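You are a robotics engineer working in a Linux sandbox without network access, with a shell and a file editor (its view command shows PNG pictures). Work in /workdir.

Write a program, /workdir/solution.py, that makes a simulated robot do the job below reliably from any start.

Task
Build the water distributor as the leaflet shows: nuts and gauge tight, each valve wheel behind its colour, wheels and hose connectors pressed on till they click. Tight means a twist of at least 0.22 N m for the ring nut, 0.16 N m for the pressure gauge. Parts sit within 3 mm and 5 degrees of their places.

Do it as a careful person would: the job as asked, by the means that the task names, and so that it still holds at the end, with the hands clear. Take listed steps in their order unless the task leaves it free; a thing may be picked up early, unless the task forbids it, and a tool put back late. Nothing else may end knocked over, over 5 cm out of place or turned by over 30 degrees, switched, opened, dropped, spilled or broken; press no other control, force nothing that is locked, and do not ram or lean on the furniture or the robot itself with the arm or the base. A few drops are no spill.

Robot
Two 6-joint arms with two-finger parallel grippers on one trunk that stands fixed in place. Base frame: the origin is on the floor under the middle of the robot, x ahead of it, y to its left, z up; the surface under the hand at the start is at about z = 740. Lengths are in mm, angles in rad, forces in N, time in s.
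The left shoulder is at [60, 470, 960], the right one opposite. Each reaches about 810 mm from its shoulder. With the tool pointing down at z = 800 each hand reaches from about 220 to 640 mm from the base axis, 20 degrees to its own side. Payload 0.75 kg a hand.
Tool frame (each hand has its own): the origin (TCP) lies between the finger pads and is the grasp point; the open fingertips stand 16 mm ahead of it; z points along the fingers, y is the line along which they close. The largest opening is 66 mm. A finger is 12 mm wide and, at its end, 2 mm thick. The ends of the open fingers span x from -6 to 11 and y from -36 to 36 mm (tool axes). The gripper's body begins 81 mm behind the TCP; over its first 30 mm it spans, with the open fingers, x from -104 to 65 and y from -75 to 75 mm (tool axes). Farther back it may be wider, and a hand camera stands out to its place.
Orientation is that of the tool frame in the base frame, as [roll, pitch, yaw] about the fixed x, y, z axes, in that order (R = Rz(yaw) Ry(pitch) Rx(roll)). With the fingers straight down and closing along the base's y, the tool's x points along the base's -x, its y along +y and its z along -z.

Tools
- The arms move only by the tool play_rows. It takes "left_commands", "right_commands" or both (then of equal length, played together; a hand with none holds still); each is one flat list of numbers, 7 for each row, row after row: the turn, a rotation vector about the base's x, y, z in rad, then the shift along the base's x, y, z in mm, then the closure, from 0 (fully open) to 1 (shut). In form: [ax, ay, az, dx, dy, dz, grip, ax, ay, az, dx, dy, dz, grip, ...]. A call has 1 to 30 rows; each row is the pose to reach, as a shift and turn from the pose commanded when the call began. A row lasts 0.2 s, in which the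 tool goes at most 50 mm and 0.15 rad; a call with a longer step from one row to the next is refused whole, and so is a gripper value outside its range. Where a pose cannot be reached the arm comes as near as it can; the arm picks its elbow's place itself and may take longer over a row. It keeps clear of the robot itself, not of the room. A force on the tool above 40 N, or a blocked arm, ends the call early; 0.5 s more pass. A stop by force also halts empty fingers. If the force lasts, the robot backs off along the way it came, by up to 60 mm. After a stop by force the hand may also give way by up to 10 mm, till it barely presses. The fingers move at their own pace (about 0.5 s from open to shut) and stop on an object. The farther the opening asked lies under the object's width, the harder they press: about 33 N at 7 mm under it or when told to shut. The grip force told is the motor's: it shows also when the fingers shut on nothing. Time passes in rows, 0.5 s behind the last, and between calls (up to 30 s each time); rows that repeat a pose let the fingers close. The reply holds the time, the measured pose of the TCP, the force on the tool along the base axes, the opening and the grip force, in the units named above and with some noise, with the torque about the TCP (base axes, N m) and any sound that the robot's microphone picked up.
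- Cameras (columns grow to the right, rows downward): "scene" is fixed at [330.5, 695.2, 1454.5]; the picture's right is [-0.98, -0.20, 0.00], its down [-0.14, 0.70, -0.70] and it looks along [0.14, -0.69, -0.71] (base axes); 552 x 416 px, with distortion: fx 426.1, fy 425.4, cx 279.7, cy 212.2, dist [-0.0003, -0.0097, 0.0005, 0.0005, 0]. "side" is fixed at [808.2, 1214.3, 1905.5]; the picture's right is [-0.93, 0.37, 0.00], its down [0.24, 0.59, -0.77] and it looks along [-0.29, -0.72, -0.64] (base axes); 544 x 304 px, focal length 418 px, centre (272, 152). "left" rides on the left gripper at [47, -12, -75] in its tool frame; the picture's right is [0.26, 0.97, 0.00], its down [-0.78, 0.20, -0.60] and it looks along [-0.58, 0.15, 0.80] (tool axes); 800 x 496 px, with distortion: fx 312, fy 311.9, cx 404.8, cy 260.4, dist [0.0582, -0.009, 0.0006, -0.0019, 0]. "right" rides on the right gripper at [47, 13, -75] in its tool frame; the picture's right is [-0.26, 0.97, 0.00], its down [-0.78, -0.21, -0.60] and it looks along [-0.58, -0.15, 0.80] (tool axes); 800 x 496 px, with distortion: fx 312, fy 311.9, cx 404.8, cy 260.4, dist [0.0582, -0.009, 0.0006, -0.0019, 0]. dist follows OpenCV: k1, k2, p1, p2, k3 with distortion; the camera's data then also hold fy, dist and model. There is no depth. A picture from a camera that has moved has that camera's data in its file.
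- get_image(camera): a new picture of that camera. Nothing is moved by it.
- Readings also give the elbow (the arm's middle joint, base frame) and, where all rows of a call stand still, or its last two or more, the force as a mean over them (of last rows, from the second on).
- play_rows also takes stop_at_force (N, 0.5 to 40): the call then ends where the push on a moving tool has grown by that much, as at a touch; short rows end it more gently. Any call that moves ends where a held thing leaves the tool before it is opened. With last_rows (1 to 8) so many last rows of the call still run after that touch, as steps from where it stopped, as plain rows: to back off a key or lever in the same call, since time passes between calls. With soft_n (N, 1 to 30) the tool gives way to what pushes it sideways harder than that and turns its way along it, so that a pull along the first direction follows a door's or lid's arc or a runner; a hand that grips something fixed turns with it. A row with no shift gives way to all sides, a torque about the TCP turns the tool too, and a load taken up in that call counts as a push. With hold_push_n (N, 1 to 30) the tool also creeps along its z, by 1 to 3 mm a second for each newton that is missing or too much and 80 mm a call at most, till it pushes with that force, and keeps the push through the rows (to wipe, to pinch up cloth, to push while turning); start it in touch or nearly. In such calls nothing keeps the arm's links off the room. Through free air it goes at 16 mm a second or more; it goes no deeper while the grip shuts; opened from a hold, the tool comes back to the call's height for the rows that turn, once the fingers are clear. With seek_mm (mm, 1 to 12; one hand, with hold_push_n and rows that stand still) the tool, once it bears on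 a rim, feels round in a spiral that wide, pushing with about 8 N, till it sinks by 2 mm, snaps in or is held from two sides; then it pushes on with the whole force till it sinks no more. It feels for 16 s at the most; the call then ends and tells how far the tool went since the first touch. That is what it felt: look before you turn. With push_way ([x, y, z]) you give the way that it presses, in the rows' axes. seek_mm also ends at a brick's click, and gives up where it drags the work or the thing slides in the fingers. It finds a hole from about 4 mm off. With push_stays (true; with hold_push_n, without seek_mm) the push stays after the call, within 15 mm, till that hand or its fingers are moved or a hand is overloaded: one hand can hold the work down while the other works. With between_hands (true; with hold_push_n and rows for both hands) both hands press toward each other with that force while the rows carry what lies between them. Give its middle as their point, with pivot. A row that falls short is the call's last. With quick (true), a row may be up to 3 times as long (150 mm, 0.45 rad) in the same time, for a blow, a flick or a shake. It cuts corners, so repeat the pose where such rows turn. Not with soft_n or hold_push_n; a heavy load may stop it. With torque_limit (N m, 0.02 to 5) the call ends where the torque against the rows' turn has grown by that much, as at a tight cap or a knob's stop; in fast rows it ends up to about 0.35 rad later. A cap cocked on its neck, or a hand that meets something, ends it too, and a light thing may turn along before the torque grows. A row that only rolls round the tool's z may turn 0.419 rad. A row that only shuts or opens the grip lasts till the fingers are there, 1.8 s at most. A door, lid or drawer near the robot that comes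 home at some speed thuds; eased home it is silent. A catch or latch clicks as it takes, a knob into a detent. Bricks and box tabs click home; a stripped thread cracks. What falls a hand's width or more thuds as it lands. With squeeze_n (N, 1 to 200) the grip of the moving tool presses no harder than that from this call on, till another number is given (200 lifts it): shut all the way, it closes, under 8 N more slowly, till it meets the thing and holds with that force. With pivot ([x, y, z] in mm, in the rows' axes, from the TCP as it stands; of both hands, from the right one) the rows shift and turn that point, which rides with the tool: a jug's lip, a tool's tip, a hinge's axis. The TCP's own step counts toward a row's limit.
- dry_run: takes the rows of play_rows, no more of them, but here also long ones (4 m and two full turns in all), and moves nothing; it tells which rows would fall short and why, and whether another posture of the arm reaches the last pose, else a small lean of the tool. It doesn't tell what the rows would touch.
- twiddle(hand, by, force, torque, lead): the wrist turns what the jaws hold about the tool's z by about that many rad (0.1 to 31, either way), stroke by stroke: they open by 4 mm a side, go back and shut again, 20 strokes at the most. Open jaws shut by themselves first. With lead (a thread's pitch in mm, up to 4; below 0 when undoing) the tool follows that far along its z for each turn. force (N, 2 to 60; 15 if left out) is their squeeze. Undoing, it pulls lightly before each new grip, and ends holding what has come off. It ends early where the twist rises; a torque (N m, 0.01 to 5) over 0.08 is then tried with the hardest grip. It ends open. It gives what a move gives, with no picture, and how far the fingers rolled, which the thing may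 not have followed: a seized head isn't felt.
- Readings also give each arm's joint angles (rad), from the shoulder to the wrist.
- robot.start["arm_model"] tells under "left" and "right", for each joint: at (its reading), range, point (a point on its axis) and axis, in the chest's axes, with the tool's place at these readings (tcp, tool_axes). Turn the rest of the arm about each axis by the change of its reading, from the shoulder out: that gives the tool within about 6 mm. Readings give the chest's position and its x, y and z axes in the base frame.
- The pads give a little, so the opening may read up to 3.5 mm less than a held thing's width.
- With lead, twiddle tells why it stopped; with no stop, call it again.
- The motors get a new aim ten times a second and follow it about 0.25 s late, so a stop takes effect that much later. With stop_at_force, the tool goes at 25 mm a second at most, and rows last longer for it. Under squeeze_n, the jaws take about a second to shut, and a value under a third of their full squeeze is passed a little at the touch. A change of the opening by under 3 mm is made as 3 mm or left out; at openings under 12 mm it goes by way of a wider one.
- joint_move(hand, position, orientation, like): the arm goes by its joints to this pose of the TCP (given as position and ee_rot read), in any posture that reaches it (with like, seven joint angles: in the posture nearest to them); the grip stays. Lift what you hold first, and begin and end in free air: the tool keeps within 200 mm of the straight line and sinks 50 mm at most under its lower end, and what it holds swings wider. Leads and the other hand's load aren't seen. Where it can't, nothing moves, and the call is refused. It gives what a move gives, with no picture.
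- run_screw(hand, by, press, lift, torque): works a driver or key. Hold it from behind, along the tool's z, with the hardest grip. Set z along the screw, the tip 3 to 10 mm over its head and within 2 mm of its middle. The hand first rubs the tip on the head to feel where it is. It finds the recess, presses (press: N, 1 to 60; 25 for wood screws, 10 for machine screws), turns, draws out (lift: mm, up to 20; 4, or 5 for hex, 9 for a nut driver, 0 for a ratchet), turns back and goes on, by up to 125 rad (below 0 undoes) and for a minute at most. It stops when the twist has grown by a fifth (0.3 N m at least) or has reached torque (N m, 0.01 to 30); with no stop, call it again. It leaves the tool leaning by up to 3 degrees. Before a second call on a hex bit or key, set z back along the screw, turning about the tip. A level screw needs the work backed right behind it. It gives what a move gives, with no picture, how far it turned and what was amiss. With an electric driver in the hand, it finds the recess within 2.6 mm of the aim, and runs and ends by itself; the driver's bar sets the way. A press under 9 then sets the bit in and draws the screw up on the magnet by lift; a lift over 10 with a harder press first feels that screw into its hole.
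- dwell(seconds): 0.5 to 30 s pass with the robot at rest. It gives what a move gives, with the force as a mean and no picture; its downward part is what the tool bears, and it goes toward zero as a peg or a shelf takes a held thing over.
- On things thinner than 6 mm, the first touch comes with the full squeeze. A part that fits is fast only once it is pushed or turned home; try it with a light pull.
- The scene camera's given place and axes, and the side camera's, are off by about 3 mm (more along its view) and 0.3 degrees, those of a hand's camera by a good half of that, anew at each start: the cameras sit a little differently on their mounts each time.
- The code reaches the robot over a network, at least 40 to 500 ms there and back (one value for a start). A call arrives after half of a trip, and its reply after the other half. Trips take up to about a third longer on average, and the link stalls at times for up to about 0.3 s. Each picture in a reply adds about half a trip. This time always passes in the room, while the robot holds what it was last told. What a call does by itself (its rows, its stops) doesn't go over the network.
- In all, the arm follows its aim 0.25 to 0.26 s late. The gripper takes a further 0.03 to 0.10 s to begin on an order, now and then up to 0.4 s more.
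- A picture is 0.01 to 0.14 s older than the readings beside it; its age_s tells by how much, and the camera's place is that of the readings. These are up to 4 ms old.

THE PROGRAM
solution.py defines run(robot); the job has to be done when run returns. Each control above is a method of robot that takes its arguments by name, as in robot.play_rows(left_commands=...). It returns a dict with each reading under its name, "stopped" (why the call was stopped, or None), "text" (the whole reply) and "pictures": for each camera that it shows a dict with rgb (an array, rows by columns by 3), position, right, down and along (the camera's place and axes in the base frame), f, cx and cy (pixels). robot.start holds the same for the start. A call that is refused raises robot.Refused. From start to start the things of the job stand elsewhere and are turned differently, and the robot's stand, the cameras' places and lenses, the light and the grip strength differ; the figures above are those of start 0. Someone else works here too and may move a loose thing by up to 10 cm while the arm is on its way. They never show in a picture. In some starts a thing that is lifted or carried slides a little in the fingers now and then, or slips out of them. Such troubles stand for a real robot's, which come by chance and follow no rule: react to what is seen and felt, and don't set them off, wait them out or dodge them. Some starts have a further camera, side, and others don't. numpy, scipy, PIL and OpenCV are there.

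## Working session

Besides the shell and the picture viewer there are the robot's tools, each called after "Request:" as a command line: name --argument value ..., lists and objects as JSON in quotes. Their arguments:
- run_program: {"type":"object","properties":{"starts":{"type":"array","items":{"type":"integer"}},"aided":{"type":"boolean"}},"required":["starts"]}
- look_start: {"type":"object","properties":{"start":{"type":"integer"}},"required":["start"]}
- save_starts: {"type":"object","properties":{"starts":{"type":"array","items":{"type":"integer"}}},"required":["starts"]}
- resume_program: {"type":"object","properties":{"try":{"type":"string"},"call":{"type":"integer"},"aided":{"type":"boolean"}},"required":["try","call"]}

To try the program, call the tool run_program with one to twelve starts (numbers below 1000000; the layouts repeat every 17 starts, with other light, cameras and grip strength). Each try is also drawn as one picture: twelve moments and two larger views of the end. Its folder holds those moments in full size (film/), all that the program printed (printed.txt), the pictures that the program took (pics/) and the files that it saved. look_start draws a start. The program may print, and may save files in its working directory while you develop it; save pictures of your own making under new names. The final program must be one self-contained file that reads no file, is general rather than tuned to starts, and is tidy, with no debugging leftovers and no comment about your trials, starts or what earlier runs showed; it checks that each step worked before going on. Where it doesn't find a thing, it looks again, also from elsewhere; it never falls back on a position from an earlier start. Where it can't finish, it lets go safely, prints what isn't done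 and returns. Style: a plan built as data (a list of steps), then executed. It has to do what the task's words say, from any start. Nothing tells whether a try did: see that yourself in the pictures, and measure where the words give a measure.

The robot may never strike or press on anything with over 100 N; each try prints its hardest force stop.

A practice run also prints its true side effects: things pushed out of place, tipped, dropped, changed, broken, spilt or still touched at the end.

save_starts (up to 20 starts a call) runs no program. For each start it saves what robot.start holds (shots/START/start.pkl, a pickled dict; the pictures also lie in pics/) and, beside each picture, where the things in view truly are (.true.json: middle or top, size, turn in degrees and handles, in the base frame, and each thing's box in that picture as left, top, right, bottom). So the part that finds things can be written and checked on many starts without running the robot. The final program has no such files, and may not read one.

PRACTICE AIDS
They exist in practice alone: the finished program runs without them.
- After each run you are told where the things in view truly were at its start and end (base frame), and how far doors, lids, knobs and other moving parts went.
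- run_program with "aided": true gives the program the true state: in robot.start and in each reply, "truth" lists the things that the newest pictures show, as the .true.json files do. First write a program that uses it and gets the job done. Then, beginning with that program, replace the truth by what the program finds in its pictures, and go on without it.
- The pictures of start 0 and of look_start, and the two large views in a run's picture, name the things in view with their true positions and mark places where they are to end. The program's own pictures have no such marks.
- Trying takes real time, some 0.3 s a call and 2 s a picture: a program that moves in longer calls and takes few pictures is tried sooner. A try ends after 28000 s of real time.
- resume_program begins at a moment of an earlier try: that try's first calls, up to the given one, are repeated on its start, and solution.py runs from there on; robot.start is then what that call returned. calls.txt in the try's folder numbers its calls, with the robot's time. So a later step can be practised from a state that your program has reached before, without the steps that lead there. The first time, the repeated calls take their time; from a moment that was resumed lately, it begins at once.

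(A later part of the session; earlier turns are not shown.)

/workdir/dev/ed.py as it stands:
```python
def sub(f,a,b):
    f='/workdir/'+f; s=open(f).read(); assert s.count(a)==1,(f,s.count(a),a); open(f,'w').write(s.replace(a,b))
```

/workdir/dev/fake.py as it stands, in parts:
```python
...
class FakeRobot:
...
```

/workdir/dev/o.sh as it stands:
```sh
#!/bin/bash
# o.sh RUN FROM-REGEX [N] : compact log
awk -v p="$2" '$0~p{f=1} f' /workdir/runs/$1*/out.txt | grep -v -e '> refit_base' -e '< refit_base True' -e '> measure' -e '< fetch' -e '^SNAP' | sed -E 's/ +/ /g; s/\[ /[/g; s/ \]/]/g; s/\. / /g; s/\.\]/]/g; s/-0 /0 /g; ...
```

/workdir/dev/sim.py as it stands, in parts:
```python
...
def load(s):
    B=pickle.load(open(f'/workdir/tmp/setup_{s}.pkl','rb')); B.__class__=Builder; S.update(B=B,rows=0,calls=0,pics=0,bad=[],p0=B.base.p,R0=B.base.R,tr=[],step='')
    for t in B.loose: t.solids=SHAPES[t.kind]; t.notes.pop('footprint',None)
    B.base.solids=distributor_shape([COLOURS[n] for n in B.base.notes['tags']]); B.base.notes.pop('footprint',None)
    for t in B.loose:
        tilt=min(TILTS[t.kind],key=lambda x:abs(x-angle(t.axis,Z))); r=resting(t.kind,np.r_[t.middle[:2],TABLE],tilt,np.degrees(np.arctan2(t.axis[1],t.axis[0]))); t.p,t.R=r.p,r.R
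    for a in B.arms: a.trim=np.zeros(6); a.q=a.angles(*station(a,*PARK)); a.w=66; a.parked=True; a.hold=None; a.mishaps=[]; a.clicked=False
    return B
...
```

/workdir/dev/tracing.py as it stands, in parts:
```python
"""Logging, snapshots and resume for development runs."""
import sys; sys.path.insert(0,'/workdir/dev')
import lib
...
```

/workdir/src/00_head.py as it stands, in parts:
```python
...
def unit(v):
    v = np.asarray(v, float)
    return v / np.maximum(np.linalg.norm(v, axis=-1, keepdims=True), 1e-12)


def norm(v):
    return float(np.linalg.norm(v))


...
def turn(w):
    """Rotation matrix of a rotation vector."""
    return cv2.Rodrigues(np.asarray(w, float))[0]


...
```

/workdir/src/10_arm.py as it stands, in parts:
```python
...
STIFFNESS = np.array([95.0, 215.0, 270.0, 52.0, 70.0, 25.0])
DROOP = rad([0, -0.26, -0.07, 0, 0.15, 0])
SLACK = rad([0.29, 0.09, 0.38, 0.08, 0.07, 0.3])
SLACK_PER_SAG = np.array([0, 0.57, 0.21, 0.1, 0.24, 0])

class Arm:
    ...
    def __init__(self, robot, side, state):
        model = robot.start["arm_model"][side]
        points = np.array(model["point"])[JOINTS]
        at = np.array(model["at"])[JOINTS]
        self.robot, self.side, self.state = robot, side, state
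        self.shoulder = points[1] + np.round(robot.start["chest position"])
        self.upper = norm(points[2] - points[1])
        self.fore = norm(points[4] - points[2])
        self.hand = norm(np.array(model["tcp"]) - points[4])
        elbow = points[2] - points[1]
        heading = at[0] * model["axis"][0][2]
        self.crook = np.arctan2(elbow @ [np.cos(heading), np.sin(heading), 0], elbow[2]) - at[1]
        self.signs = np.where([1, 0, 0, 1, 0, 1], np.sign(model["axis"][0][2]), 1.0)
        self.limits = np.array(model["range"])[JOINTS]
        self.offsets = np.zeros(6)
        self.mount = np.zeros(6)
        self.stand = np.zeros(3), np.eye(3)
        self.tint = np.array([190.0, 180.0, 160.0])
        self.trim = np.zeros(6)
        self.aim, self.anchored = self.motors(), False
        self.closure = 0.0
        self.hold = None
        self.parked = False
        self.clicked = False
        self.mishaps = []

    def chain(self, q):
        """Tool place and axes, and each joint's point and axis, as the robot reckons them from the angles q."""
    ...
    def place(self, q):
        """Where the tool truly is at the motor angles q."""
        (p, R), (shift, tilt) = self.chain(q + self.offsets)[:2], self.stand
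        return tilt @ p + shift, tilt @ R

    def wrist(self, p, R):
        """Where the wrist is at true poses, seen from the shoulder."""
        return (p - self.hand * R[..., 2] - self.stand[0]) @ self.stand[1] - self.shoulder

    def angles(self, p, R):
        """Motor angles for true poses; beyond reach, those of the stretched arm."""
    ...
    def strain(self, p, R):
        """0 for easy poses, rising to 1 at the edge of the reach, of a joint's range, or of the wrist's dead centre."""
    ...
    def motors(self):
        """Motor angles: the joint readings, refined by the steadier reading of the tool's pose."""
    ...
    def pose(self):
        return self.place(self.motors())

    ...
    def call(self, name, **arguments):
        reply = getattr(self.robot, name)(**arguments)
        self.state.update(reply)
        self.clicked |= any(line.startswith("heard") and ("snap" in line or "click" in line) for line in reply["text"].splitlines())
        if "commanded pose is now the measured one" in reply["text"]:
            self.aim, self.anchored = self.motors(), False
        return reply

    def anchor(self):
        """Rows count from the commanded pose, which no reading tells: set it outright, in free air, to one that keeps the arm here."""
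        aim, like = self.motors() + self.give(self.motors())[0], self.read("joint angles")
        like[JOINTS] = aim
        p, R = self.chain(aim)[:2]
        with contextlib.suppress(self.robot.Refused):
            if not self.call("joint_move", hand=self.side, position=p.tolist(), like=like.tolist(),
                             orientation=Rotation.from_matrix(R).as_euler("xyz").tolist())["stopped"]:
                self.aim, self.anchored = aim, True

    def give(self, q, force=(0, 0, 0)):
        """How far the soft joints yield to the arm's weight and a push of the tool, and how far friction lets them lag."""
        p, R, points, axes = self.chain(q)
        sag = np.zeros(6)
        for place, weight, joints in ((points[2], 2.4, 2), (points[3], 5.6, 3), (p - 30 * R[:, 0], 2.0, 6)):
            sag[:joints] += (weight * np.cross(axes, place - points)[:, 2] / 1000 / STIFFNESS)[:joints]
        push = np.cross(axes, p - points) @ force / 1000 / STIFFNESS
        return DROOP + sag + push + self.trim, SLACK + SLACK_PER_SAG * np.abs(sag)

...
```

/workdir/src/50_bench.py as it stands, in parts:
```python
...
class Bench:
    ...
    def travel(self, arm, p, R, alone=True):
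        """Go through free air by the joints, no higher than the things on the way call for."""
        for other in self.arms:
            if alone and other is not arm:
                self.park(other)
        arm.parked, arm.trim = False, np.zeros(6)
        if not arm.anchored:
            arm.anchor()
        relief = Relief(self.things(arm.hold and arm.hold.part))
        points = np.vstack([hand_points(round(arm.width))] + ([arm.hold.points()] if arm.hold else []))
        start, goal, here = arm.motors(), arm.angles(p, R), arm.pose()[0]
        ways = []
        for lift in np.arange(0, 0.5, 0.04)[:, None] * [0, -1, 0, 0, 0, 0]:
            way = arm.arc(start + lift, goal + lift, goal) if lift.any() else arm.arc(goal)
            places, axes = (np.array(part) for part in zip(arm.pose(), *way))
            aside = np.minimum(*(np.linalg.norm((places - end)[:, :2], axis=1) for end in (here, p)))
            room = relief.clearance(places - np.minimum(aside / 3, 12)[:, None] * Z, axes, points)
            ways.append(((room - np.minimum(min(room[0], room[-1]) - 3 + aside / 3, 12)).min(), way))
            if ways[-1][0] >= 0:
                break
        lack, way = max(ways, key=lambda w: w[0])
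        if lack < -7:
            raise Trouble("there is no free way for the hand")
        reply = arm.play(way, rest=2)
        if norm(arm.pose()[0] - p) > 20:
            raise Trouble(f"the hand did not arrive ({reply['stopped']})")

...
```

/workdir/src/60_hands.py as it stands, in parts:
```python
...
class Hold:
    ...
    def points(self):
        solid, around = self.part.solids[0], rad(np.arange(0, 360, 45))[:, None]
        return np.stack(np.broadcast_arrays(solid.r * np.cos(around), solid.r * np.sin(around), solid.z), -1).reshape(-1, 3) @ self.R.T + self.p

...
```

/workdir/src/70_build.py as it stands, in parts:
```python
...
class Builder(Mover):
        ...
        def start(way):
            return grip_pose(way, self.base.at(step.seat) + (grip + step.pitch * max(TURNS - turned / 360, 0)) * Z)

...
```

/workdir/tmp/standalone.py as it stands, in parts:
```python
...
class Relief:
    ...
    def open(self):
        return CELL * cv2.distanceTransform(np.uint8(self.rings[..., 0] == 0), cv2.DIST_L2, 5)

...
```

Request:
run_program --starts '[0,12,15,7]' --aided true

```text
start 0: the program ran to its end; ended at 626 s after 196 calls; force stops 0; side effects: none; picture: runs/047_start0/film.png
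truly, at the start (base frame, mm): water distributor middle [451.0, -60.0, 767.0], turned -86.0 degrees; valve insert middle [288.0, 175.0, 761.0], turned 114.0 degrees; valve insert middle [309.0, 373.0, 761.0], turned 42.0 degrees; valve insert middle [269.0, -16.0, 761.0], turned -71.0 degrees; valve insert middle [261.0, 66.0, 750.0], turned 99.0 degrees; ring nut middle [289.0, -73.0, 747.0], turned -86.0 degrees; ring nut middle [300.0, -139.0, 747.0], turned -100.0 degrees; ring nut middle [330.0, -222.0, 747.0], turned -74.0 degrees; ring nut middle [314.0, -288.0, 747.0], turned -89.0 degrees; pressure gauge middle [344.0, 281.0, 755.0], turned -106.0 degrees; red valve wheel middle [513.0, 277.0, 749.0], turned -178.0 degrees; blue valve wheel middle [403.0, 194.0, 749.0], turned -94.0 degrees; yellow valve wheel middle [524.0, 188.0, 749.0], turned -70.0 degrees; white valve wheel middle [458.0, 164.0, 749.0], turned -83.0 degrees; hose connector middle [377.0, -307.0, 762.0], turned -96.0 degrees; hose connector middle [383.0, -371.0, 756.0], turned 41.0 degrees
truly, at the end (base frame, mm): water distributor middle [451.0, -60.0, 767.0], turned -86.0 degrees; valve insert middle [288.0, 175.0, 761.0], turned 114.0 degrees; valve insert middle [309.0, 373.0, 761.0], turned 42.0 degrees; valve insert middle [269.0, -16.0, 761.0], turned -71.0 degrees; valve insert middle [261.0, 66.0, 750.0], turned 99.0 degrees; ring nut middle [289.0, -73.0, 747.0], turned -86.0 degrees; ring nut middle [300.0, -139.0, 747.0], turned -100.0 degrees; ring nut middle [330.0, -222.0, 747.0], turned -74.0 degrees; ring nut middle [314.0, -288.0, 747.0], turned -89.0 degrees; pressure gauge middle [344.0, 281.0, 755.0], turned -106.0 degrees; red valve wheel middle [513.0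, 277.0, 749.0], turned -178.0 degrees; blue valve wheel middle [403.0, 194.0, 749.0], turned -94.0 degrees; yellow valve wheel middle [524.0, 188.0, 749.0], turned -70.0 degrees; white valve wheel middle [458.0, 164.0, 749.0], turned -83.0 degrees; hose connector middle [377.0, -307.0, 762.0], turned -96.0 degrees; hose connector middle [383.0, -371.0, 756.0], turned 41.0 degrees

start 12: the program ran to its end; ended at 1159 s after 380 calls; force stops 0; side effects: none; picture: runs/047_start12/film.png
truly, at the start (base frame, mm): water distributor middle [479.0, -78.0, 767.0], turned -91.0 degrees; valve insert middle [305.0, 139.0, 761.0], turned 57.0 degrees; valve insert middle [631.0, -110.0, 761.0], turned -131.0 degrees; valve insert middle [643.0, 38.0, 761.0], turned 16.0 degrees; valve insert middle [313.0, -92.0, 761.0], turned 131.0 degrees; ring nut middle [376.0, -104.0, 747.0], turned -101.0 degrees; ring nut middle [351.0, -188.0, 747.0], turned -85.0 degrees; ring nut middle [341.0, -259.0, 747.0], turned -82.0 degrees; ring nut middle [465.0, -408.0, 747.0], turned -96.0 degrees; pressure gauge middle [394.0, 213.0, 755.0], turned -129.0 degrees; red valve wheel middle [641.0, 141.0, 749.0], turned -89.0 degrees; blue valve wheel middle [465.0, 141.0, 749.0], turned -129.0 degrees; yellow valve wheel middle [585.0, 163.0, 749.0], turned -107.0 degrees; white valve wheel middle [550.0, 239.0, 749.0], turned 56.0 degrees; hose connector middle [573.0, -296.0, 762.0], turned -95.0 degrees; hose connector middle [430.0, -300.0, 762.0], turned -95.0 degrees
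truly, at the end (base frame, mm): water distributor middle [479.0, -78.0, 767.0], turned -91.0 degrees; valve insert middle [305.0, 139.0, 761.0], turned 57.0 degrees; valve insert middle [631.0, -110.0, 761.0], turned -131.0 degrees; valve insert middle [643.0, 38.0, 761.0], turned 16.0 degrees; valve insert middle [313.0, -92.0, 761.0], turned 131.0 degrees; ring nut middle [376.0, -104.0, 747.0], turned -101.0 degrees; ring nut middle [351.0, -188.0, 747.0], turned -85.0 degrees; ring nut middle [341.0, -259.0, 747.0], turned -82.0 degrees; ring nut middle [465.0, -408.0, 747.0], turned -96.0 degrees; pressure gauge middle [394.0, 213.0, 755.0], turned -129.0 degrees; red valve wheel middle [641.0, 141.0, 749.0], turned -89.0 degrees; blue valve wheel middle [465.0, 141.0, 749.0], turned -129.0 degrees; yellow valve wheel middle [585.0, 163.0, 749.0], turned -107.0 degrees; white valve wheel middle [550.0, 239.0, 749.0], turned 56.0 degrees; hose connector middle [573.0, -296.0, 762.0], turned -95.0 degrees; hose connector middle [430.0, -300.0, 762.0], turned -95.0 degrees

start 15: the program ran to its end; ended at 1215 s after 376 calls; force stops 0; side effects: none; picture: runs/047_start15/film.png
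truly, at the start (base frame, mm): water distributor middle [558.0, -13.0, 767.0], turned -92.0 degrees; valve insert middle [341.0, 141.0, 761.0], turned 176.0 degrees; valve insert middle [332.0, 72.0, 761.0], turned 52.0 degrees; valve insert middle [463.0, -2.0, 750.0], turned 64.0 degrees; valve insert middle [301.0, -103.0, 761.0], turned 72.0 degrees; ring nut middle [337.0, -31.0, 747.0], turned -93.0 degrees; ring nut middle [439.0, -40.0, 747.0], turned 108.0 degrees; ring nut middle [426.0, -109.0, 747.0], turned -93.0 degrees; ring nut middle [324.0, -217.0, 747.0], turned -77.0 degrees; pressure gauge middle [344.0, 263.0, 755.0], turned -84.0 degrees; red valve wheel middle [642.0, 350.0, 749.0], turned -92.0 degrees; blue valve wheel middle [439.0, 245.0, 749.0], turned 33.0 degrees; yellow valve wheel middle [561.0, 267.0, 749.0], turned -79.0 degrees; white valve wheel middle [415.0, 331.0, 749.0], turned -57.0 degrees; hose connector middle [475.0, -246.0, 756.0], turned -126.0 degrees; hose connector middle [475.0, -333.0, 762.0], turned -76.0 degrees
truly, at the end (base frame, mm): water distributor middle [558.0, -13.0, 767.0], turned -92.0 degrees; valve insert middle [341.0, 141.0, 761.0], turned 176.0 degrees; valve insert middle [332.0, 72.0, 761.0], turned 52.0 degrees; valve insert middle [463.0, -2.0, 750.0], turned 64.0 degrees; valve insert middle [301.0, -103.0, 761.0], turned 72.0 degrees; ring nut middle [337.0, -31.0, 747.0], turned -93.0 degrees; ring nut middle [439.0, -40.0, 747.0], turned 108.0 degrees; ring nut middle [426.0, -109.0, 747.0], turned -93.0 degrees; ring nut middle [324.0, -217.0, 747.0], turned -77.0 degrees; pressure gauge middle [344.0, 263.0, 755.0], turned -84.0 degrees; red valve wheel middle [642.0, 350.0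, 749.0], turned -92.0 degrees; blue valve wheel middle [439.0, 245.0, 749.0], turned 33.0 degrees; yellow valve wheel middle [561.0, 267.0, 749.0], turned -79.0 degrees; white valve wheel middle [415.0, 331.0, 749.0], turned -57.0 degrees; hose connector middle [475.0, -246.0, 756.0], turned -126.0 degrees; hose connector middle [475.0, -333.0, 762.0], turned -76.0 degrees

start 7: the program ran to its end; ended at 1171 s after 381 calls; force stops 0; side effects: none; picture: runs/047_start7/film.png
truly, at the start (base frame, mm): water distributor middle [510.0, 21.0, 767.0], turned -92.0 degrees; valve insert middle [685.0, 257.0, 761.0], turned 179.0 degrees; valve insert middle [432.0, 447.0, 761.0], turned 95.0 degrees; valve insert middle [622.0, 236.0, 761.0], turned -39.0 degrees; valve insert middle [311.0, 103.0, 761.0], turned 67.0 degrees; ring nut middle [350.0, -9.0, 747.0], turned -107.0 degrees; ring nut middle [330.0, -73.0, 747.0], turned -69.0 degrees; ring nut middle [361.0, -150.0, 747.0], turned -75.0 degrees; ring nut middle [357.0, -228.0, 747.0], turned -115.0 degrees; pressure gauge middle [388.0, 325.0, 755.0], turned -63.0 degrees; red valve wheel middle [647.0, 307.0, 749.0], turned 171.0 degrees; blue valve wheel middle [444.0, 240.0, 749.0], turned -109.0 degrees; yellow valve wheel middle [553.0, 257.0, 749.0], turned -106.0 degrees; white valve wheel middle [495.0, 353.0, 749.0], turned -98.0 degrees; hose connector middle [467.0, -256.0, 756.0], turned -162.0 degrees; hose connector middle [449.0, -335.0, 762.0], turned -79.0 degrees
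truly, at the end (base frame, mm): water distributor middle [510.0, 21.0, 767.0], turned -92.0 degrees; valve insert middle [685.0, 257.0, 761.0], turned 179.0 degrees; valve insert middle [432.0, 447.0, 761.0], turned 95.0 degrees; valve insert middle [622.0, 236.0, 761.0], turned -39.0 degrees; valve insert middle [311.0, 103.0, 761.0], turned 67.0 degrees; ring nut middle [350.0, -9.0, 747.0], turned -107.0 degrees; ring nut middle [330.0, -73.0, 747.0], turned -69.0 degrees; ring nut middle [361.0, -150.0, 747.0], turned -75.0 degrees; ring nut middle [357.0, -228.0, 747.0], turned -115.0 degrees; pressure gauge middle [388.0, 325.0, 755.0], turned -63.0 degrees; red valve wheel middle [647.0, 307.0, 749.0], turned 171.0 degrees; blue valve wheel middle [444.0, 240.0, 749.0], turned -109.0 degrees; yellow valve wheel middle [553.0, 257.0, 749.0], turned -106.0 degrees; white valve wheel middle [495.0, 353.0, 749.0], turned -98.0 degrees; hose connector middle [467.0, -256.0, 756.0], turned -162.0 degrees; hose connector middle [449.0, -335.0, 762.0], turned -79.0 degrees
```

```bash
cd /workdir && cat > dev/mo6.py <<'E'
import sys; sys.path.insert(0,'/workdir/dev')
from fake import *
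from scipy.optimize import least_squares
E=[]; S=(0,12,15,7)
for s in S:
    st=pickle.load(open(f'/workdir/runs/047_start{s}/start.pkl','rb')); arms={x:Arm(FakeRobot(st),x,dict(st)) for x in('left','right')}
    L=pickle.load(open(f'/workdir/runs/047_start{s}/log.pkl','rb')); cmd={}; last={x:a.motors() for x,a in arms.items()}
    print(s,'troubles',[(i,e['side']) for i,e in enumerate(L) if e['tag']=='trouble'][:6],[(i,e['side'],e['tag'],e['text'][:150]) for i,e in enumerate(L) if e.get('text')][:4],[i for i,e in enumerate(L) if e.get('name')=='joint_move'])
    for e in L:
        if e['tag']=='trouble': continue
        a=arms[e['side']]; e['arm']=a; e['q0']=last[e['side']]; last[e['side']]=e['q']
        if e['name']=='joint_move': cmd[e['side']]=np.array(e['k']['position']),Rotation.from_euler('xyz',e['k']['orientation']).as_matrix(); continue
        if e['side'] not in cmd: continue
        p0,R0=cmd[e['side']]; rows=np.array(e['rows']).reshape(-1,7); e['cmds']=[(p0+r[3:6],turn(r[:3])@R0) for r in rows]; cmd[e['side']]=e['cmds'][-1]
        if e['text']: cmd.pop(e['side']); continue
        p,R,pts,ax=a.chain(e['q']); out=unit((p-a.shoulder)*[1,1,0]); F=np.array([out,np.cross(Z,out),Z]); pg,Rg=a.place(e['goal']); e['spare']=a.upper+a.fore-norm(a.wrist(pg,Rg))
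        e['J']=F@np.cross(ax,p+10*R[:,2]-pts).T; c=np.array([a.angles(*x) for x in e['cmds']][-12:]); e['cs']=np.r_[np.repeat(c[:1],12-len(c),0),c]; e['k']=S.index(s)*2+(e['side']=='right'); e['miss']=e['J']@(e['q']-e['goal']); E.append(e)
pickle.dump(E,open('/workdir/tmp/mo6.pkl','wb'))
for k in range(8): print(k,*[(t,np.median([e['miss'] for e in E if e['k']==k and e['tag']==t] or [[0]*3],0).round(1)) for t in('travel','down','dab','turn','rise')])
E
python3 dev/mo6.py
```

```text
0 troubles [(158, 'left'), (161, 'left'), (163, 'left'), (165, 'left'), (168, 'left'), (171, 'right')] [(140, 'left', 'turn', 'left hand out of reach, approached as far as the arm can: row 10 (row 10: joint 6 at its end (1 is at the shoulder); short by 2.0 mm and 0.052 rad)'), (155, 'left', 'rise', 'left hand out of reach, approached as far as the arm can: row 7 (row 7: joint 6 at its end (1 is at the shoulder); short by 4.0 mm and 0.052 rad)'), (156, 'left', 'travel', 'left hand out of reach, approached as far as the arm can: row 1 (row 1: joint 6 at its end (1 is at the shoulder); short by 8.0 mm and 0.07 rad)'), (159, 'left', 'travel', 'left hand out of reach, approached as far as the arm can: row 6 (row 6: joint 6 at its end (1 is at the shoulder); short by 5.0 mm and 0.07 rad)')] [0, 2]
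12 troubles [] [] [0, 2]
15 troubles [] [] [0, 2]
7 troubles [] [] [0, 2]
0 ('travel', array([-0.7, -0.3,  1.7])) ('down', array([-0.3, -0.1,  2.1])) ('dab', array([-0.3, -0.2,  1.9])) ('turn', array([-0.3, -0.3,  1.6])) ('rise', array([-1.1, -0.2,  3.2]))
1 ('travel', array([-456.3,  -37.6, -185.9])) ('down', array([0., 0., 0.])) ('dab', array([0., 0., 0.])) ('turn', array([0., 0., 0.])) ('rise', array([0., 0., 0.]))
2 ('travel', array([-0.4,  0.3,  1.1])) ('down', array([ 0.1, -0.1,  1.8])) ('dab', array([0.1, 0.5, 1.7])) ('turn', array([ 0.1, -0. ,  1.3])) ('rise', array([-0.3,  0. ,  2.5]))
3 ('travel', array([-0.4,  0.4,  1.5])) ('down', array([-0.3, -0.1,  1.6])) ('dab', array([-0.4, -0. ,  1.7])) ('turn', array([-0.3,  0.4,  1.6])) ('rise', array([-0.3,  0.8,  2.8]))
4 ('travel', array([-0.5, -0.3,  1.6])) ('down', array([-0.1, -0.1,  1.3])) ('dab', array([-0.1, -0.2,  1.6])) ('turn', array([-0.3, -0.3,  1.4])) ('rise', array([-0.9, -0.1,  2.7]))
5 ('travel', array([-0.4,  0. ,  1.4])) ('down', array([-0.1, -0. ,  1.7])) ('dab', array([-0.3,  0.1,  1.5])) ('turn', array([-0.3,  0.1,  1.3])) ('rise', array([-0.5,  0.2,  2.6]))
6 ('travel', array([-0.5, -0. ,  1.5])) ('down', array([0. , 0.3, 2. ])) ('dab', array([-0.1, -0.1,  1.6])) ('turn', array([ 0.1, -0.2,  1.7])) ('rise', array([-0.2, -0.4,  3.1]))
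7 ('travel', array([-0.1,  0.1,  1.3])) ('down', array([-0.5, -0.3,  1. ])) ('dab', array([-0.7,  0. ,  1. ])) ('turn', array([-0.1, -0.2,  1.3])) ('rise', array([-0.3, -0.6,  2.8]))
```

```bash
cd /workdir && python3 - <<'E'
import sys; sys.path.insert(0,'/workdir/dev')
from fake import *
st=pickle.load(open('runs/047_start0/start.pkl','rb')); a=Arm(FakeRobot(st),'left',dict(st)); print(a.limits.T)
L=pickle.load(open('runs/047_start0/log.pkl','rb'))
for i in [138,139,140,141,142,*range(150,168)]:
    e=L[i]
    if e['tag']=='trouble': print(i,'trouble'); continue
    print(i,e['tag'],'q',e['q'],'aim',e['aim'],'goal',e['goal'],'str %.2f'%a.strain(*a.place(e['goal'])),e['text'][60:130])
E
grep -h "out of reach" runs/04[345]*/out.txt | cut -c1-260 | head
```

```text
[[-3.05 -1.82  0.03 -3.05 -1.83 -3.05]
 [ 3.05  1.22  3.11  3.05  2.2   3.05]]
138 down q [ 1.02  0.08  2.29 -0.64  0.72 -1.44] aim [ 1.02  0.08  2.29 -0.64  0.72 -1.44] goal [ 1.02  0.09  2.29 -0.64  0.72 -1.45] str 0.00 
139 dab q [ 1.02  0.08  2.28 -0.64  0.72 -1.45] aim [ 1.02  0.08  2.28 -0.64  0.72 -1.44] goal [ 1.02  0.09  2.29 -0.64  0.72 -1.45] str 0.00 
140 turn q [ 0.78 -0.05  2.46 -0.07  0.3  -3.06] aim [ 0.61 -0.02  2.4   0.59  0.44  2.06] goal [ 0.61 -0.01  2.42  0.58  0.43  2.06] str 0.47 w 10 (row 10: joint 6 at its end (1 is at the shoulder); short by 2.0 
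141 back q [ 1.06  0.17  2.15 -0.54  0.95 -1.09] aim [ 1.02  0.08  2.27 -0.64  0.72 -1.44] goal [ 1.02  0.09  2.29 -0.64  0.72 -1.45] str 0.00 
142 rise q [ 1.05  0.16  1.97 -0.38  1.28 -0.85] aim [ 1.06  0.05  2.08 -0.5   1.09 -1.19] goal [ 1.02 -0.02  2.23 -0.55  0.86 -1.58] str 0.00 
150 travel q [ 0.42  0.2   1.9  -0.59  0.92  2.28] aim [ 0.41  0.32  1.69 -0.47  1.15  1.77] goal [ 0.41  0.33  1.71 -0.47  1.15  1.77] str 0.00 
151 down q [ 0.43  0.3   1.96 -0.68  0.79  2.42] aim [ 0.41  0.4   1.76 -0.51  1.03  1.84] goal [ 0.41  0.41  1.76 -0.5   1.03  1.84] str 0.00 
152 dab q [ 0.43  0.3   1.96 -0.67  0.8   2.4 ] aim [ 0.41  0.4   1.76 -0.51  1.03  1.84] goal [ 0.41  0.41  1.76 -0.5   1.03  1.84] str 0.00 
153 turn q [ 0.11  0.18  2.14  0.6   0.45 -0.28] aim [ 0.21  0.19  2.08  0.04  0.42 -0.07] goal [ 0.21  0.22  2.08  0.04  0.42 -0.07] str 0.50 
154 back q [ 0.44  0.3   1.96 -0.68  0.79  2.41] aim [ 0.42  0.4   1.75 -0.5   1.03  1.85] goal [ 0.41  0.41  1.76 -0.5   1.03  1.84] str 0.00 
155 rise q [ 0.47  0.24  2.09 -0.97  0.7   3.06] aim [ 0.44  0.18  1.9  -0.61  0.91  2.29] goal [ 0.41  0.33  1.71 -0.47  1.14  1.77] str 0.00 w 7 (row 7: joint 6 at its end (1 is at the shoulder); short by 4.0 mm
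156 travel q [ 0.48  0.24  2.09 -0.96  0.7   3.06] aim [ 0.6   0.65  1.21 -0.06  1.75  0.51] goal [0.61 0.72 1.1  0.07 1.9  0.13] str 0.38 w 1 (row 1: joint 6 at its end (1 is at the shoulder); short by 8.0 mm
157 travel q [ 0.37  0.15  2.05 -0.19  0.65  2.07] aim [0.61 0.71 1.08 0.08 1.91 0.13] goal [0.61 0.72 1.1  0.07 1.9  0.13] str 0.38 
158 trouble
159 travel q [ 0.44  0.2   2.09 -0.86  0.64  3.05] aim [ 0.33  0.17  1.98 -0.05  0.79  1.84] goal [0.2  0.35 1.78 0.57 1.41 0.85] str 0.00 w 6 (row 6: joint 6 at its end (1 is at the shoulder); short by 5.0 mm
160 travel q [0.18 0.14 1.99 0.55 0.94 1.28] aim [0.2  0.34 1.76 0.57 1.41 0.85] goal [0.2  0.35 1.78 0.57 1.41 0.85] str 0.00 
161 trouble
162 travel q [0.43 0.38 1.6  0.22 0.86 1.78] aim [0.41 0.57 1.27 0.44 1.39 1.24] goal [0.4  0.58 1.29 0.44 1.39 1.24] str 0.00 
163 trouble
164 travel q [ 0.59  0.2   1.93 -0.65  0.85  2.59] aim [ 0.52  0.25  1.72 -0.11  1.16  1.72] goal [ 0.51  0.28  1.72 -0.11  1.16  1.73] str 0.00 
165 trouble
166 travel q [ 0.63  0.25  1.94 -0.98  0.92  3.05] aim [ 0.74  0.42  1.5  -0.13  1.08  0.41] goal [ 0.85  0.61  1.19  0.28  1.26 -1.34] str 0.00 w 5 (row 5: joint 6 at its end (1 is at the shoulder); short by 4.0 mm
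167 travel q [ 0.41  0.14  2.1   1.15  0.67 -0.35] aim [ 0.86  0.6   1.17  0.29  1.27 -1.35] goal [ 0.85  0.61  1.19  0.28  1.26 -1.34] str 0.00 
```

```bash
cd /workdir && grep -ho -e "stopped.*" -e "[a-z]* hand out of reach.*" -e "blocked.*" runs/0*/out.txt runs/0*/printed.txt | sed -E 's/[0-9.]+/N/g' | cut -c1-260 | sort | uniq -c | sort -rn | head -20; cat > dev/mo7.py <<'E'
import sys; sys.path.insert(0,'/workdir/dev')
from fake import *
from scipy.optimize import least_squares
E=[e for e in pickle.load(open('/workdir/tmp/mo6.pkl','rb')) if e['k']!=1]
cs=np.array([e['cs'] for e in E]); q0=np.array([e['q0'] for e in E]); q=np.array([e['q'] for e in E]); J=np.array([e['J'] for e in E]); K=np.array([e['k'] for e in E])
tags=np.array([e['tag'] for e in E]); sp=np.array([e['spare'] for e in E])
def feats(a,q):
    p,R,pts,ax=a.chain(q); g=lambda v:np.cross(ax,v)@Z/1000
    return np.array([g(pts[2]-pts)*[1,1,0,0,0,0],g(pts[3]-pts)*[1,1,1,0,0,0],g(p-pts),g(100*R[:,0])])
Fe=np.array([[feats(e['arm'],x) for x in e['cs']] for e in E])
m=(sp>50)
def pred(x):
    w=x[:4]; b0,s0,s1=x[4:22].reshape(3,6); qq=q0.copy()
    for i in range(12):
        b=np.einsum('k,nkj->nj',w,Fe[:,i])/STIFFNESS; sl=rad(s0)+s1*np.abs(b); a=cs[:,i]-rad(b0)-b; qq=np.clip(qq,a-sl,a+sl)
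    return qq
x0=np.r_[5,4,3.5,0,np.zeros(6),.3,.3,.4,.1,.1,.3,0,.2,0,0,0,0]
for wb in (.3,300):
    x=least_squares(lambda x:np.r_[np.degrees(pred(x)-q)[m].ravel(),.3*np.einsum('nij,nj->ni',J,pred(x)-q)[m].ravel(),(x-x0)*np.r_[[.05]*4,[wb]*6,[.3]*12]],x0,loss='soft_l1',f_scale=.3).x; print(x[:4],x[4:].reshape(3,6).round(2))
    res=pred(x)-q; C=np.einsum('nij,nj->ni',J,res)
    for t in 'travel down dab turn back rise'.split():
        print('%-8s'%t,np.degrees(res[(tags==t)&(sp>50)]).std(0),C[(tags==t)&m].mean(0),*[np.sqrt((C[(tags==t)&(sp>lo)&(sp<=hi)]**2).mean(0)).round(2) for lo,hi in((0,35),(35,70),(70,999))])
E
python3 dev/mo7.py
```

```text
     11 stopped', 'text', 'taken', 'truth', 'pictures']
      4 stopped in row N (left hand): the torque grew by the amount asked; the commanded pose is now the measured one
      4 stopped in row N (left hand): the held thing left the tool; the commanded pose is now the measured one)
      4 left hand out of reach, approached as far as the arm can: row N (row N: the arm would meet the robot's body; short by N mm and N rad)
      3 stopped: the jaws are shut, and hold nothing N
      3 stopped: the force on the tool changed by as much as was asked; the commanded pose is now the measured one | fingers rolled: N | strokes: N N
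      2 stopped in row N (right hand): the torque grew by the amount asked; the commanded pose is now the measured one
      2 stopped in row N (left hand): the held thing left the tool; the commanded pose is now the measured one
      1 stopped: the twist at the wrist rose to the torque asked for N
      1 stopped: the jaws are shut, and hold nothing
      1 stopped: the grip shut on nothing
      1 stopped in row N (right hand): the held thing left the tool; the commanded pose is now the measured one
      1 stopped in row N (left hand): the force on the tool passed its limit at N N (the readings are from after the stop); the commanded pose is now the measured one
      1 right hand out of reach, approached as far as the arm can: row N (row N: the arm would meet the robot's body; short by N mm and N rad)
      1 left hand out of reach, approached as far as the arm can: row N (row N: the arm can't take that pose from this posture; short by N mm and N rad)
[ 4.88  4.91  2.25 -0.21] [[-0.02 -0.02 -0.1   0.   -0.01  0.01]
 [ 0.25  0.15  0.37  0.08  0.07  0.29]
 [ 0.    0.49  0.22  0.2   0.18  0.02]]
travel   [0.11 0.13 0.2  0.2  0.18 0.24] [-0.   -0.01 -0.01] [0.79 0.75 0.99] [0.89 0.84 0.71] [0.63 0.74 0.62]
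down     [0.08 0.14 0.18 0.19 0.2  0.24] [0.02 0.05 0.  ] [1.27 0.64 1.07] [0.62 0.61 0.94] [0.56 0.68 0.69]
dab      [0.08 0.15 0.2  0.25 0.2  0.29] [ 0.18 -0.08  0.04] [0.68 0.4  0.95] [0.81 0.64 0.87] [0.63 0.75 0.73]
turn     [0.1  0.13 0.21 0.21 0.22 0.27] [-0.13  0.06 -0.1 ] [0.65 0.53 0.63] [0.53 0.53 0.51] [0.62 0.59 0.59]
back     [0.11 0.13 0.2  0.22 0.2  0.27] [-0.09 -0.   -0.  ] [0.86 0.89 0.46] [0.73 0.56 0.5 ] [0.53 0.63 0.48]
rise     [0.05 0.17 0.25 0.2  0.22 0.28] [ 0.01 -0.02  0.06] [0.7  0.62 1.41] [0.67 0.49 0.69] [0.67 0.5  0.7 ]
[ 1.48  6.56  2.18 -0.24] [[-0.    0.   -0.   -0.   -0.    0.  ]
 [ 0.25  0.07  0.31  0.08  0.08  0.29]
 [ 0.    0.55  0.27  0.21  0.16  0.02]]
travel   [0.11 0.13 0.2  0.2  0.18 0.24] [ 0.05  0.01 -0.15] [0.8  0.79 0.97] [0.9  0.83 0.71] [0.63 0.75 0.65]
down     [0.08 0.14 0.18 0.19 0.2  0.24] [ 0.08  0.05 -0.06] [1.31 0.61 1.12] [0.65 0.58 0.99] [0.57 0.69 0.7 ]
dab      [0.08 0.15 0.2  0.24 0.2  0.29] [ 0.24 -0.08 -0.02] [0.69 0.41 0.93] [0.84 0.67 0.88] [0.66 0.75 0.73]
turn     [0.1  0.13 0.21 0.21 0.22 0.27] [-0.    0.06 -0.07] [0.61 0.54 0.64] [0.53 0.57 0.49] [0.61 0.6  0.59]
back     [0.11 0.13 0.2  0.22 0.2  0.27] [0.04 0.01 0.04] [0.82 0.93 0.46] [0.71 0.57 0.49] [0.53 0.63 0.5 ]
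rise     [0.05 0.18 0.25 0.2  0.22 0.28] [ 0.12 -0.01 -0.04] [0.69 0.61 1.29] [0.67 0.49 0.71] [0.68 0.5  0.71]
```

```bash
cd /workdir && python3 - <<'E'
import sys; sys.path.insert(0,'dev')
from ed import sub
f='src/10_arm.py'
sub(f,'''DROOP = rad([0, -0.26, -0.07, 0, 0.15, 0])
SLACK = rad([0.29, 0.09, 0.38, 0.08, 0.07, 0.3])
SLACK_PER_SAG = np.array([0, 0.57, 0.21, 0.1, 0.24, 0])''','''SLACK = rad([0.25, 0.07, 0.31, 0.08, 0.08, 0.29])
SLACK_PER_SAG = np.array([0, 0.55, 0.27, 0.21, 0.16, 0])''')
sub(f,"((points[2], 2.4, 2), (points[3], 5.6, 3), (p - 30 * R[:, 0], 2.0, 6))","((points[2], 1.5, 2), (points[3], 6.55, 3), (p - 11 * R[:, 0], 2.2, 6))")
sub(f,"return DROOP + sag + push","return sag + push")
sub(f,'''        if "commanded pose is now the measured one" in reply["text"]:
            self.aim, self.anchored = self.motors(), False
''','''        if "out of reach" in reply["text"]:
            reply["stopped"] = "out of reach"
        if name == "play_rows" and reply["stopped"]:
            hangs = "out of reach" in reply["text"] or "left the tool" in reply["text"]
            self.aim, self.anchored = self.motors() + hangs * self.give(self.motors())[0], False
''')
sub('src/50_bench.py','''        if norm(arm.pose()[0] - p) > 20:
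            raise''','''        arm.anchored &= norm(arm.pose()[0] - p) < 7
        if norm(arm.pose()[0] - p) > 20:
            raise''')
E
dev/o.sh 045_start15 'put_on insert 2' 400 | grep -v -e ' pic ' | awk '/> survey/{s=1} /< survey/{s=0} !s' | head -120
```

```text
> put_on insert 2
 > fetch (insert[298.6 -106.8 740.1] t0 insert[487.1 297.5 755.8] t104 insert[340.4 137.5 740.1] t0) [126]
 > pick insert[298.6 -106.8 740.1] t0 <R [299 -107 769] h0 l-36 s-36 sw0 r-1 c0.6/0.6>
  314 L20 [267.3 419.3 949.2] h-0.4 l-0.0 F [2 -1 1] T-0.05 w65.4 
  318 R16 [298.2 -105.5 816.3] h0.4 l-36.3 F [-5 -5 1] T0.06 w66.0 
 summit pick [0 0 0.5] m0.54 bg0.12
  320 R3 [299.1 -105.1 817.3] h0.3 l-36.1 F [-3 -4 1] T0.03 w27.9 
  322 R10 [299.5 -105.3 767.7] h0.3 l-36.1 F [-5 -5 3] T0.01 w27.9 
  324 R3 [299.6 -104.9 767.6] h0.2 l-36.1 F [-4 -3 2] T0.05 w12.4 
  326 R7 [299.2 -105.2 782.6] h0.4 l-36.2 F [-1 0 -3] T0 w12.4 
 > carry R [126]
  332 R27 seat[0.6 1.1 43] h-119.9 l-36.3 F [-7 -4 1] T0.02 w12.4 
 summit measure [-3.7 -4 -0.5] m0.43 bg0.15
 pinch [2.28 0 11.95] slant -39.8 tilt 3.5 TRUE [562.0, -25.0, 842.0] tilt 0 (off [1.7 6.8 3])
 summit follow_base [0.1 0.6 -0.4] m0.48 bg0.17
 < carry <R [560 -33 808] h240 l-36 s-36 sw0 r-1 c0.7/0.7>
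 > engage R insert 2 240.00
  335 R7 seat[-0.5 0.6 18.5] h-119.6 l-39.9 F [0 1 2] T0.04 w12.4 
  337 R7 seat[-1.3 1.7 19.1] h-119.5 l-40.0 F [2 2 2] T0.05 w12.4 
  339 R7 seat[-0.3 0.6 11.2] h-119.7 l-40.1 F [-6 -4 5] T0.04 w12.4 
 < engage [559.9 -32.5 779]
 > push R [555.3 -40.6 815.7] [3]
  340 R2 seat[0.3 1.6 11.1] h-119.7 l-40.3 F [-10 -8 10] T0.03 w12.4 
  341 R2 seat[0.3 2.3 10.8] h-119.6 l-40.1 F [-8 -8 17] T0.05 w12.4 
  342 R2 seat[0.4 2.3 10.8] h-119.8 l-40.2 F [3 0 16] T0.07 w12.7 
  344 R2 seat[-0.1 1.9 10.3] h-119.6 l-40.1 F [2 0 18] T-0.03 w12.7 
  345 R2 seat[-0.3 0.8 9.2] h-119.6 l-39.9 F [2 0 21] T-0.02 w12.4 
  346 R2 seat[-0.8 0.2 8.2] h-119.8 l-39.6 F [-8 -8 30] T-0.05 w12.7 
  347 R2 seat[-0.8 0 7.9] h-119.4 l-39.6 F [-10 -9 33] T-0.05 w12.7 
 < push 7.89
  348 R4 seat[-1.5 -0.2 8.9] h-119.1 l-39.8 F [-4 -4 4] T0.03 w12.7 
  350 R3 seat[-1.3 -0.1 9.3] h-119.1 l-39.8 F [-3 -1 -0] T-0.04 w26.7 
 > inspect R insert 2 insert[559.9 -32.5 790.2] t0
  352 R7 seat[-2.2 -1.2 84.8] h-119.0 l-39.7 F [-1 0 -3] T-0.01 w26.7 
  354 R3 seat[-2.7 -0.1 85.6] h-118.8 l-40.0 F [1 2 -4] T-0.02 w65.7 
 summit follow_base [-0.2 -0.1 -0.1] m0.52 bg0.19
 seated TRUE [556.0, -36.0, 807.0] tilt 45 (off [-4.1 -2.8 7])
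 > press_top insert 2 insert[560.1 -33.2 779] t0
  361 R30 seat[0.4 1.1 87] h44.8 l35.9 F [-1 0 0] T-0.07 w65.7 
 summit follow_base [-0.1 -1.1 0.6] m0.45 bg0.15
  363 R3 seat[1.7 0.5 87.1] h45.0 l35.9 F [-3 -3 -0] T-0.06 w0.0 
  366 R10 seat[1.5 -0.7 67.7] h44.8 l35.9 F [1 0 2] T0 w0.0 
  367 R2 seat[0.7 0 67.9] h44.9 l35.9 F [6 6 -2] T-0.04 w0.0 
  369 R7 seat[1.7 -0.1 49.9] h44.8 l35.9 F [1 1 2] T0.02 w0.0 
 > push R [557 -34.7 838.6] [3]
  370 R2 seat[0.1 -1.5 47.9] h44.8 l35.3 F [5 3 -1] T-0.01 w0.0 
  371 R2 seat[-5.1 -2.2 41.5] h45.2 l34.4 F [0 0 2] T0 w0.0 
 < push -9.22
  372 R2 seat[-5.5 -2.1 41.4] h45.2 l34.4 F [0 -1 -0] T0.05 w0.0 
 < press_top (R -9.22)
 > inspect R insert 2 insert[559 -32.7 779] t0
  375 R7 seat[-3.7 -3 85.4] h44.9 l34.1 F [3 2 -3] T0.02 w0.0 
  376 R3 seat[-2.9 -1.6 88.5] h44.8 l34.7 F [5 4 -2] T0.04 w66.0 
 summit follow_base [-0.2 -0.4 0] m0.45 bg0.15
 seated TRUE [555.0, -37.0, 807.0] tilt 48 (off [-3.4 -4.4 7])
! put_on the insert does not go home
> recover
  378 R2 seat[-2.3 -2.3 88.4] h44.9 l34.6 F [0 0 0] T0.05 w66.0 
  379 R3 seat[-2.3 -2.3 88.4] h44.9 l34.6 F [1 0 1] T0.04 w66.0 
 < survey (View View View View)
 > take_stock (View View View View)
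 stock 15 distributor[525.5 -35.9 740] t0 leaflet[668 42.6 740.3] t60 rack[397.5 105.8 740] t0 insert[558 32.9 779] t0 red wheel[644.1 343 740] t0 yellow wheel[561.7 260.
 < survey (View View View View)
 > take_stock (View View View View)
 stock 15 distributor[525.5 -35.9 740] t0 leaflet[668 42.6 740.3] t60 rack[397.4 105.7 740] t0 insert[558 32.9 779] t0 red wheel[644 343 740.1] t0 yellow wheel[561.5 260.
> put_on insert 2
 > fetch (insert[340.3 137.3 740] t0 insert[487.9 298.8 756.5] t105) [126]
 > pick insert[340.3 137.3 740] t0 <L [340 137 769] h45 l48 s48 sw0 r-1 c1.0/1.0>
  629 R12 [267.9 -418.9 949] h-0.0 l0.0 F [4 3 1] T-0.09 w66.0 
  633 L19 [340.4 136.7 805] h45.2 l47.8 F [-2 7 2] T-0.05 w65.4 
 summit pick [0 -0.5 -0.2] m0.45 bg0.09
  635 L3 [340.3 136.4 805.1] h45.6 l47.8 F [-2 6 2] T0.02 w27.6 
  638 L10 [339.7 135.4 767.1] h45.1 l47.6 F [-1 2 3] T0.05 w27.6 
  639 L2 [339.7 136.5 768.3] h45.0 l47.7 F [4 -6 -4] T0.05 w27.6 
  641 L3 [339.6 136.9 768.3] h45.0 l47.8 F [1 -5 1] T-0.02 w12.7 
  643 L7 [339.1 137.7 783.7] h45.0 l47.7 F [2 -6 -4] T-0.05 w12.7 
 > carry L [126]
  648 L23 seat[-0.3 -0.5 42.1] h-29.9 l47.5 F [-8 8 1] T0.06 w12.7 
 summit measure [0.2 -0.1 0.3] m0.54 bg0.17
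 pinch [1.78 0 9.09] slant 48.0 tilt 0.5 TRUE [562.0, -28.0, 842.0] tilt 0 (off [2.4 5.7 0])
 summit follow_base [0 -0.5 0.5] m0.46 bg0.16
 < carry <L [560 -33 808] h330 l48 s48 sw0 r-1 c1.3/1.3>
 > engage L insert 2 330.00
  651 L7 seat[3.8 -4.1 34.9] h-30.2 l49.2 F [-3 4 10] T0.05 w12.7 
  653 L7 seat[2.9 -2.6 35] h-30.1 l49.7 F [-7 8 13] T-0.04 w12.7 
  655 L7 seat[8.5 -6.4 33.2] h-30.1 l51.3 F [-5 6 14] T-0.08 w12.7 
  657 L7 seat[5.2 -2.9 33.6] h-30.1 l51.0 F [-4 7 17] T0.06 w12.7 
  660 L7 seat[6.1 -3.8 33.7] h-30.1 l51.1 F [-4 7 13] T0.08 w12.7 
  662 L7 seat[5.2 -3.2 33.8] h-29.9 l51.3 F [1 0 12] T0.03 w12.7 
  664 L7 seat[4.1 -2.4 33.7] h-30.0 l51.3 F [-2 3 14] T0 w12.7 
  666 L7 seat[3.6 -2.2 33.9] h-30.0 l51.5 F [1 1 13] T0.02 w12.7 
  668 L7 seat[3.2 -1.9 33.8] h-30.1 l51.4 F [0 1 12] T0 w12.7 
  670 L7 seat[2.6 -1.3 33.9] h-30.0 l51.4 F [1 0 12] T0.02 w12.7 
  672 L7 seat[1.6 -0.5 33.9] h-30.0 l51.3 F [0 1 13] T0.04 w12.7 
  674 L7 seat[1.3 -0.2 33.9] h-30.1 l51.5 F [-2 3 14] T0 w12.7 
  677 L8 seat[-6.4 7 36.3] h-29.4 l48.5 F [6 -8 -5] T0 w12.7 
 summit measure [11.1 0.8 0.4] m0.43 bg0.14
 pinch [0.86 0 8.84] slant 59.0 tilt 10.5 TRUE [554.0, -19.0, 837.0] tilt 10 (off [2.4 5.9 -0.2])
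 summit follow_base [0 0.1 0] m0.44 bg0.18
  680 L12 [546.8 -22.1 797] h-30.9 l57.3 F [-8 11 12] T0.06 w12.7 
  683 L7 [536.7 -33.9 785.2] h-32.2 l56.3 F [-4 4 4] T0.03 w12.7 
  685 L7 [537.8 -35.9 780] h-32.8 l56.5 F [-8 4 5] T0.01 w12.7 
 < engage [537.8 -35.9 779]
 > push L [531.7 -32.4 813.3] [3]
  686 L2 [526.3 -30.9 767.8] h-31.7 l56.4 F [4 -4 5] T-0.05 w12.7 
 < push -10.91
  687 L2 [523.1 -23.4 767.7] h-32.5 l54.6 F [7 -4 0] T-0.05 w12.7 
  689 L3 [525 -23 768.9] h-32.5 l55.0 F [0 0 1] T0 w26.7 
  691 L3 [526.3 -23 796.3] h-32.5 l55.0 F [1 -1 3] T-0.01 w12.1 
  692 L2 [518 -16.2 789.2] h-33.6 l52.8 F [3 -1 -0] T0.05 w12.1 
  693 L3 [519.2 -12.7 787.7] h-32.9 l52.3 F [1 -1 -2] T0.01 w25.7 
 > inspect L insert 2 insert[537.8 -35.9 780] t3
  696 L7 [506.4 -9.3 826.7] h-34.9 l50.7 F [5 -5 -4] T0.06 w26.0 
  697 L3 [506.4 -9.5 826.9] h-34.6 l50.7 F [-1 -1 -0] T0.11 w66.0 
 summit follow_base [0.2 0.3 0.1] m0.41 bg0.18
 seated TRUE [554.0, -55.0, 793.0] tilt 121 (off [-5.5 -22.6 -7])
> put_on insert 3
 > fetch (insert[487.9 298.8 756.5] t105) [178]
 > pick insert[487.9 298.8 756.5] t105 <L [512 312 749] h-131 l48 s-57 sw0 r-1 c4.2/4.2>
  706 L30 [533 304 822.3] h-121.3 l33.3 F [-9 1 0] T0.1 w66.0 
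```

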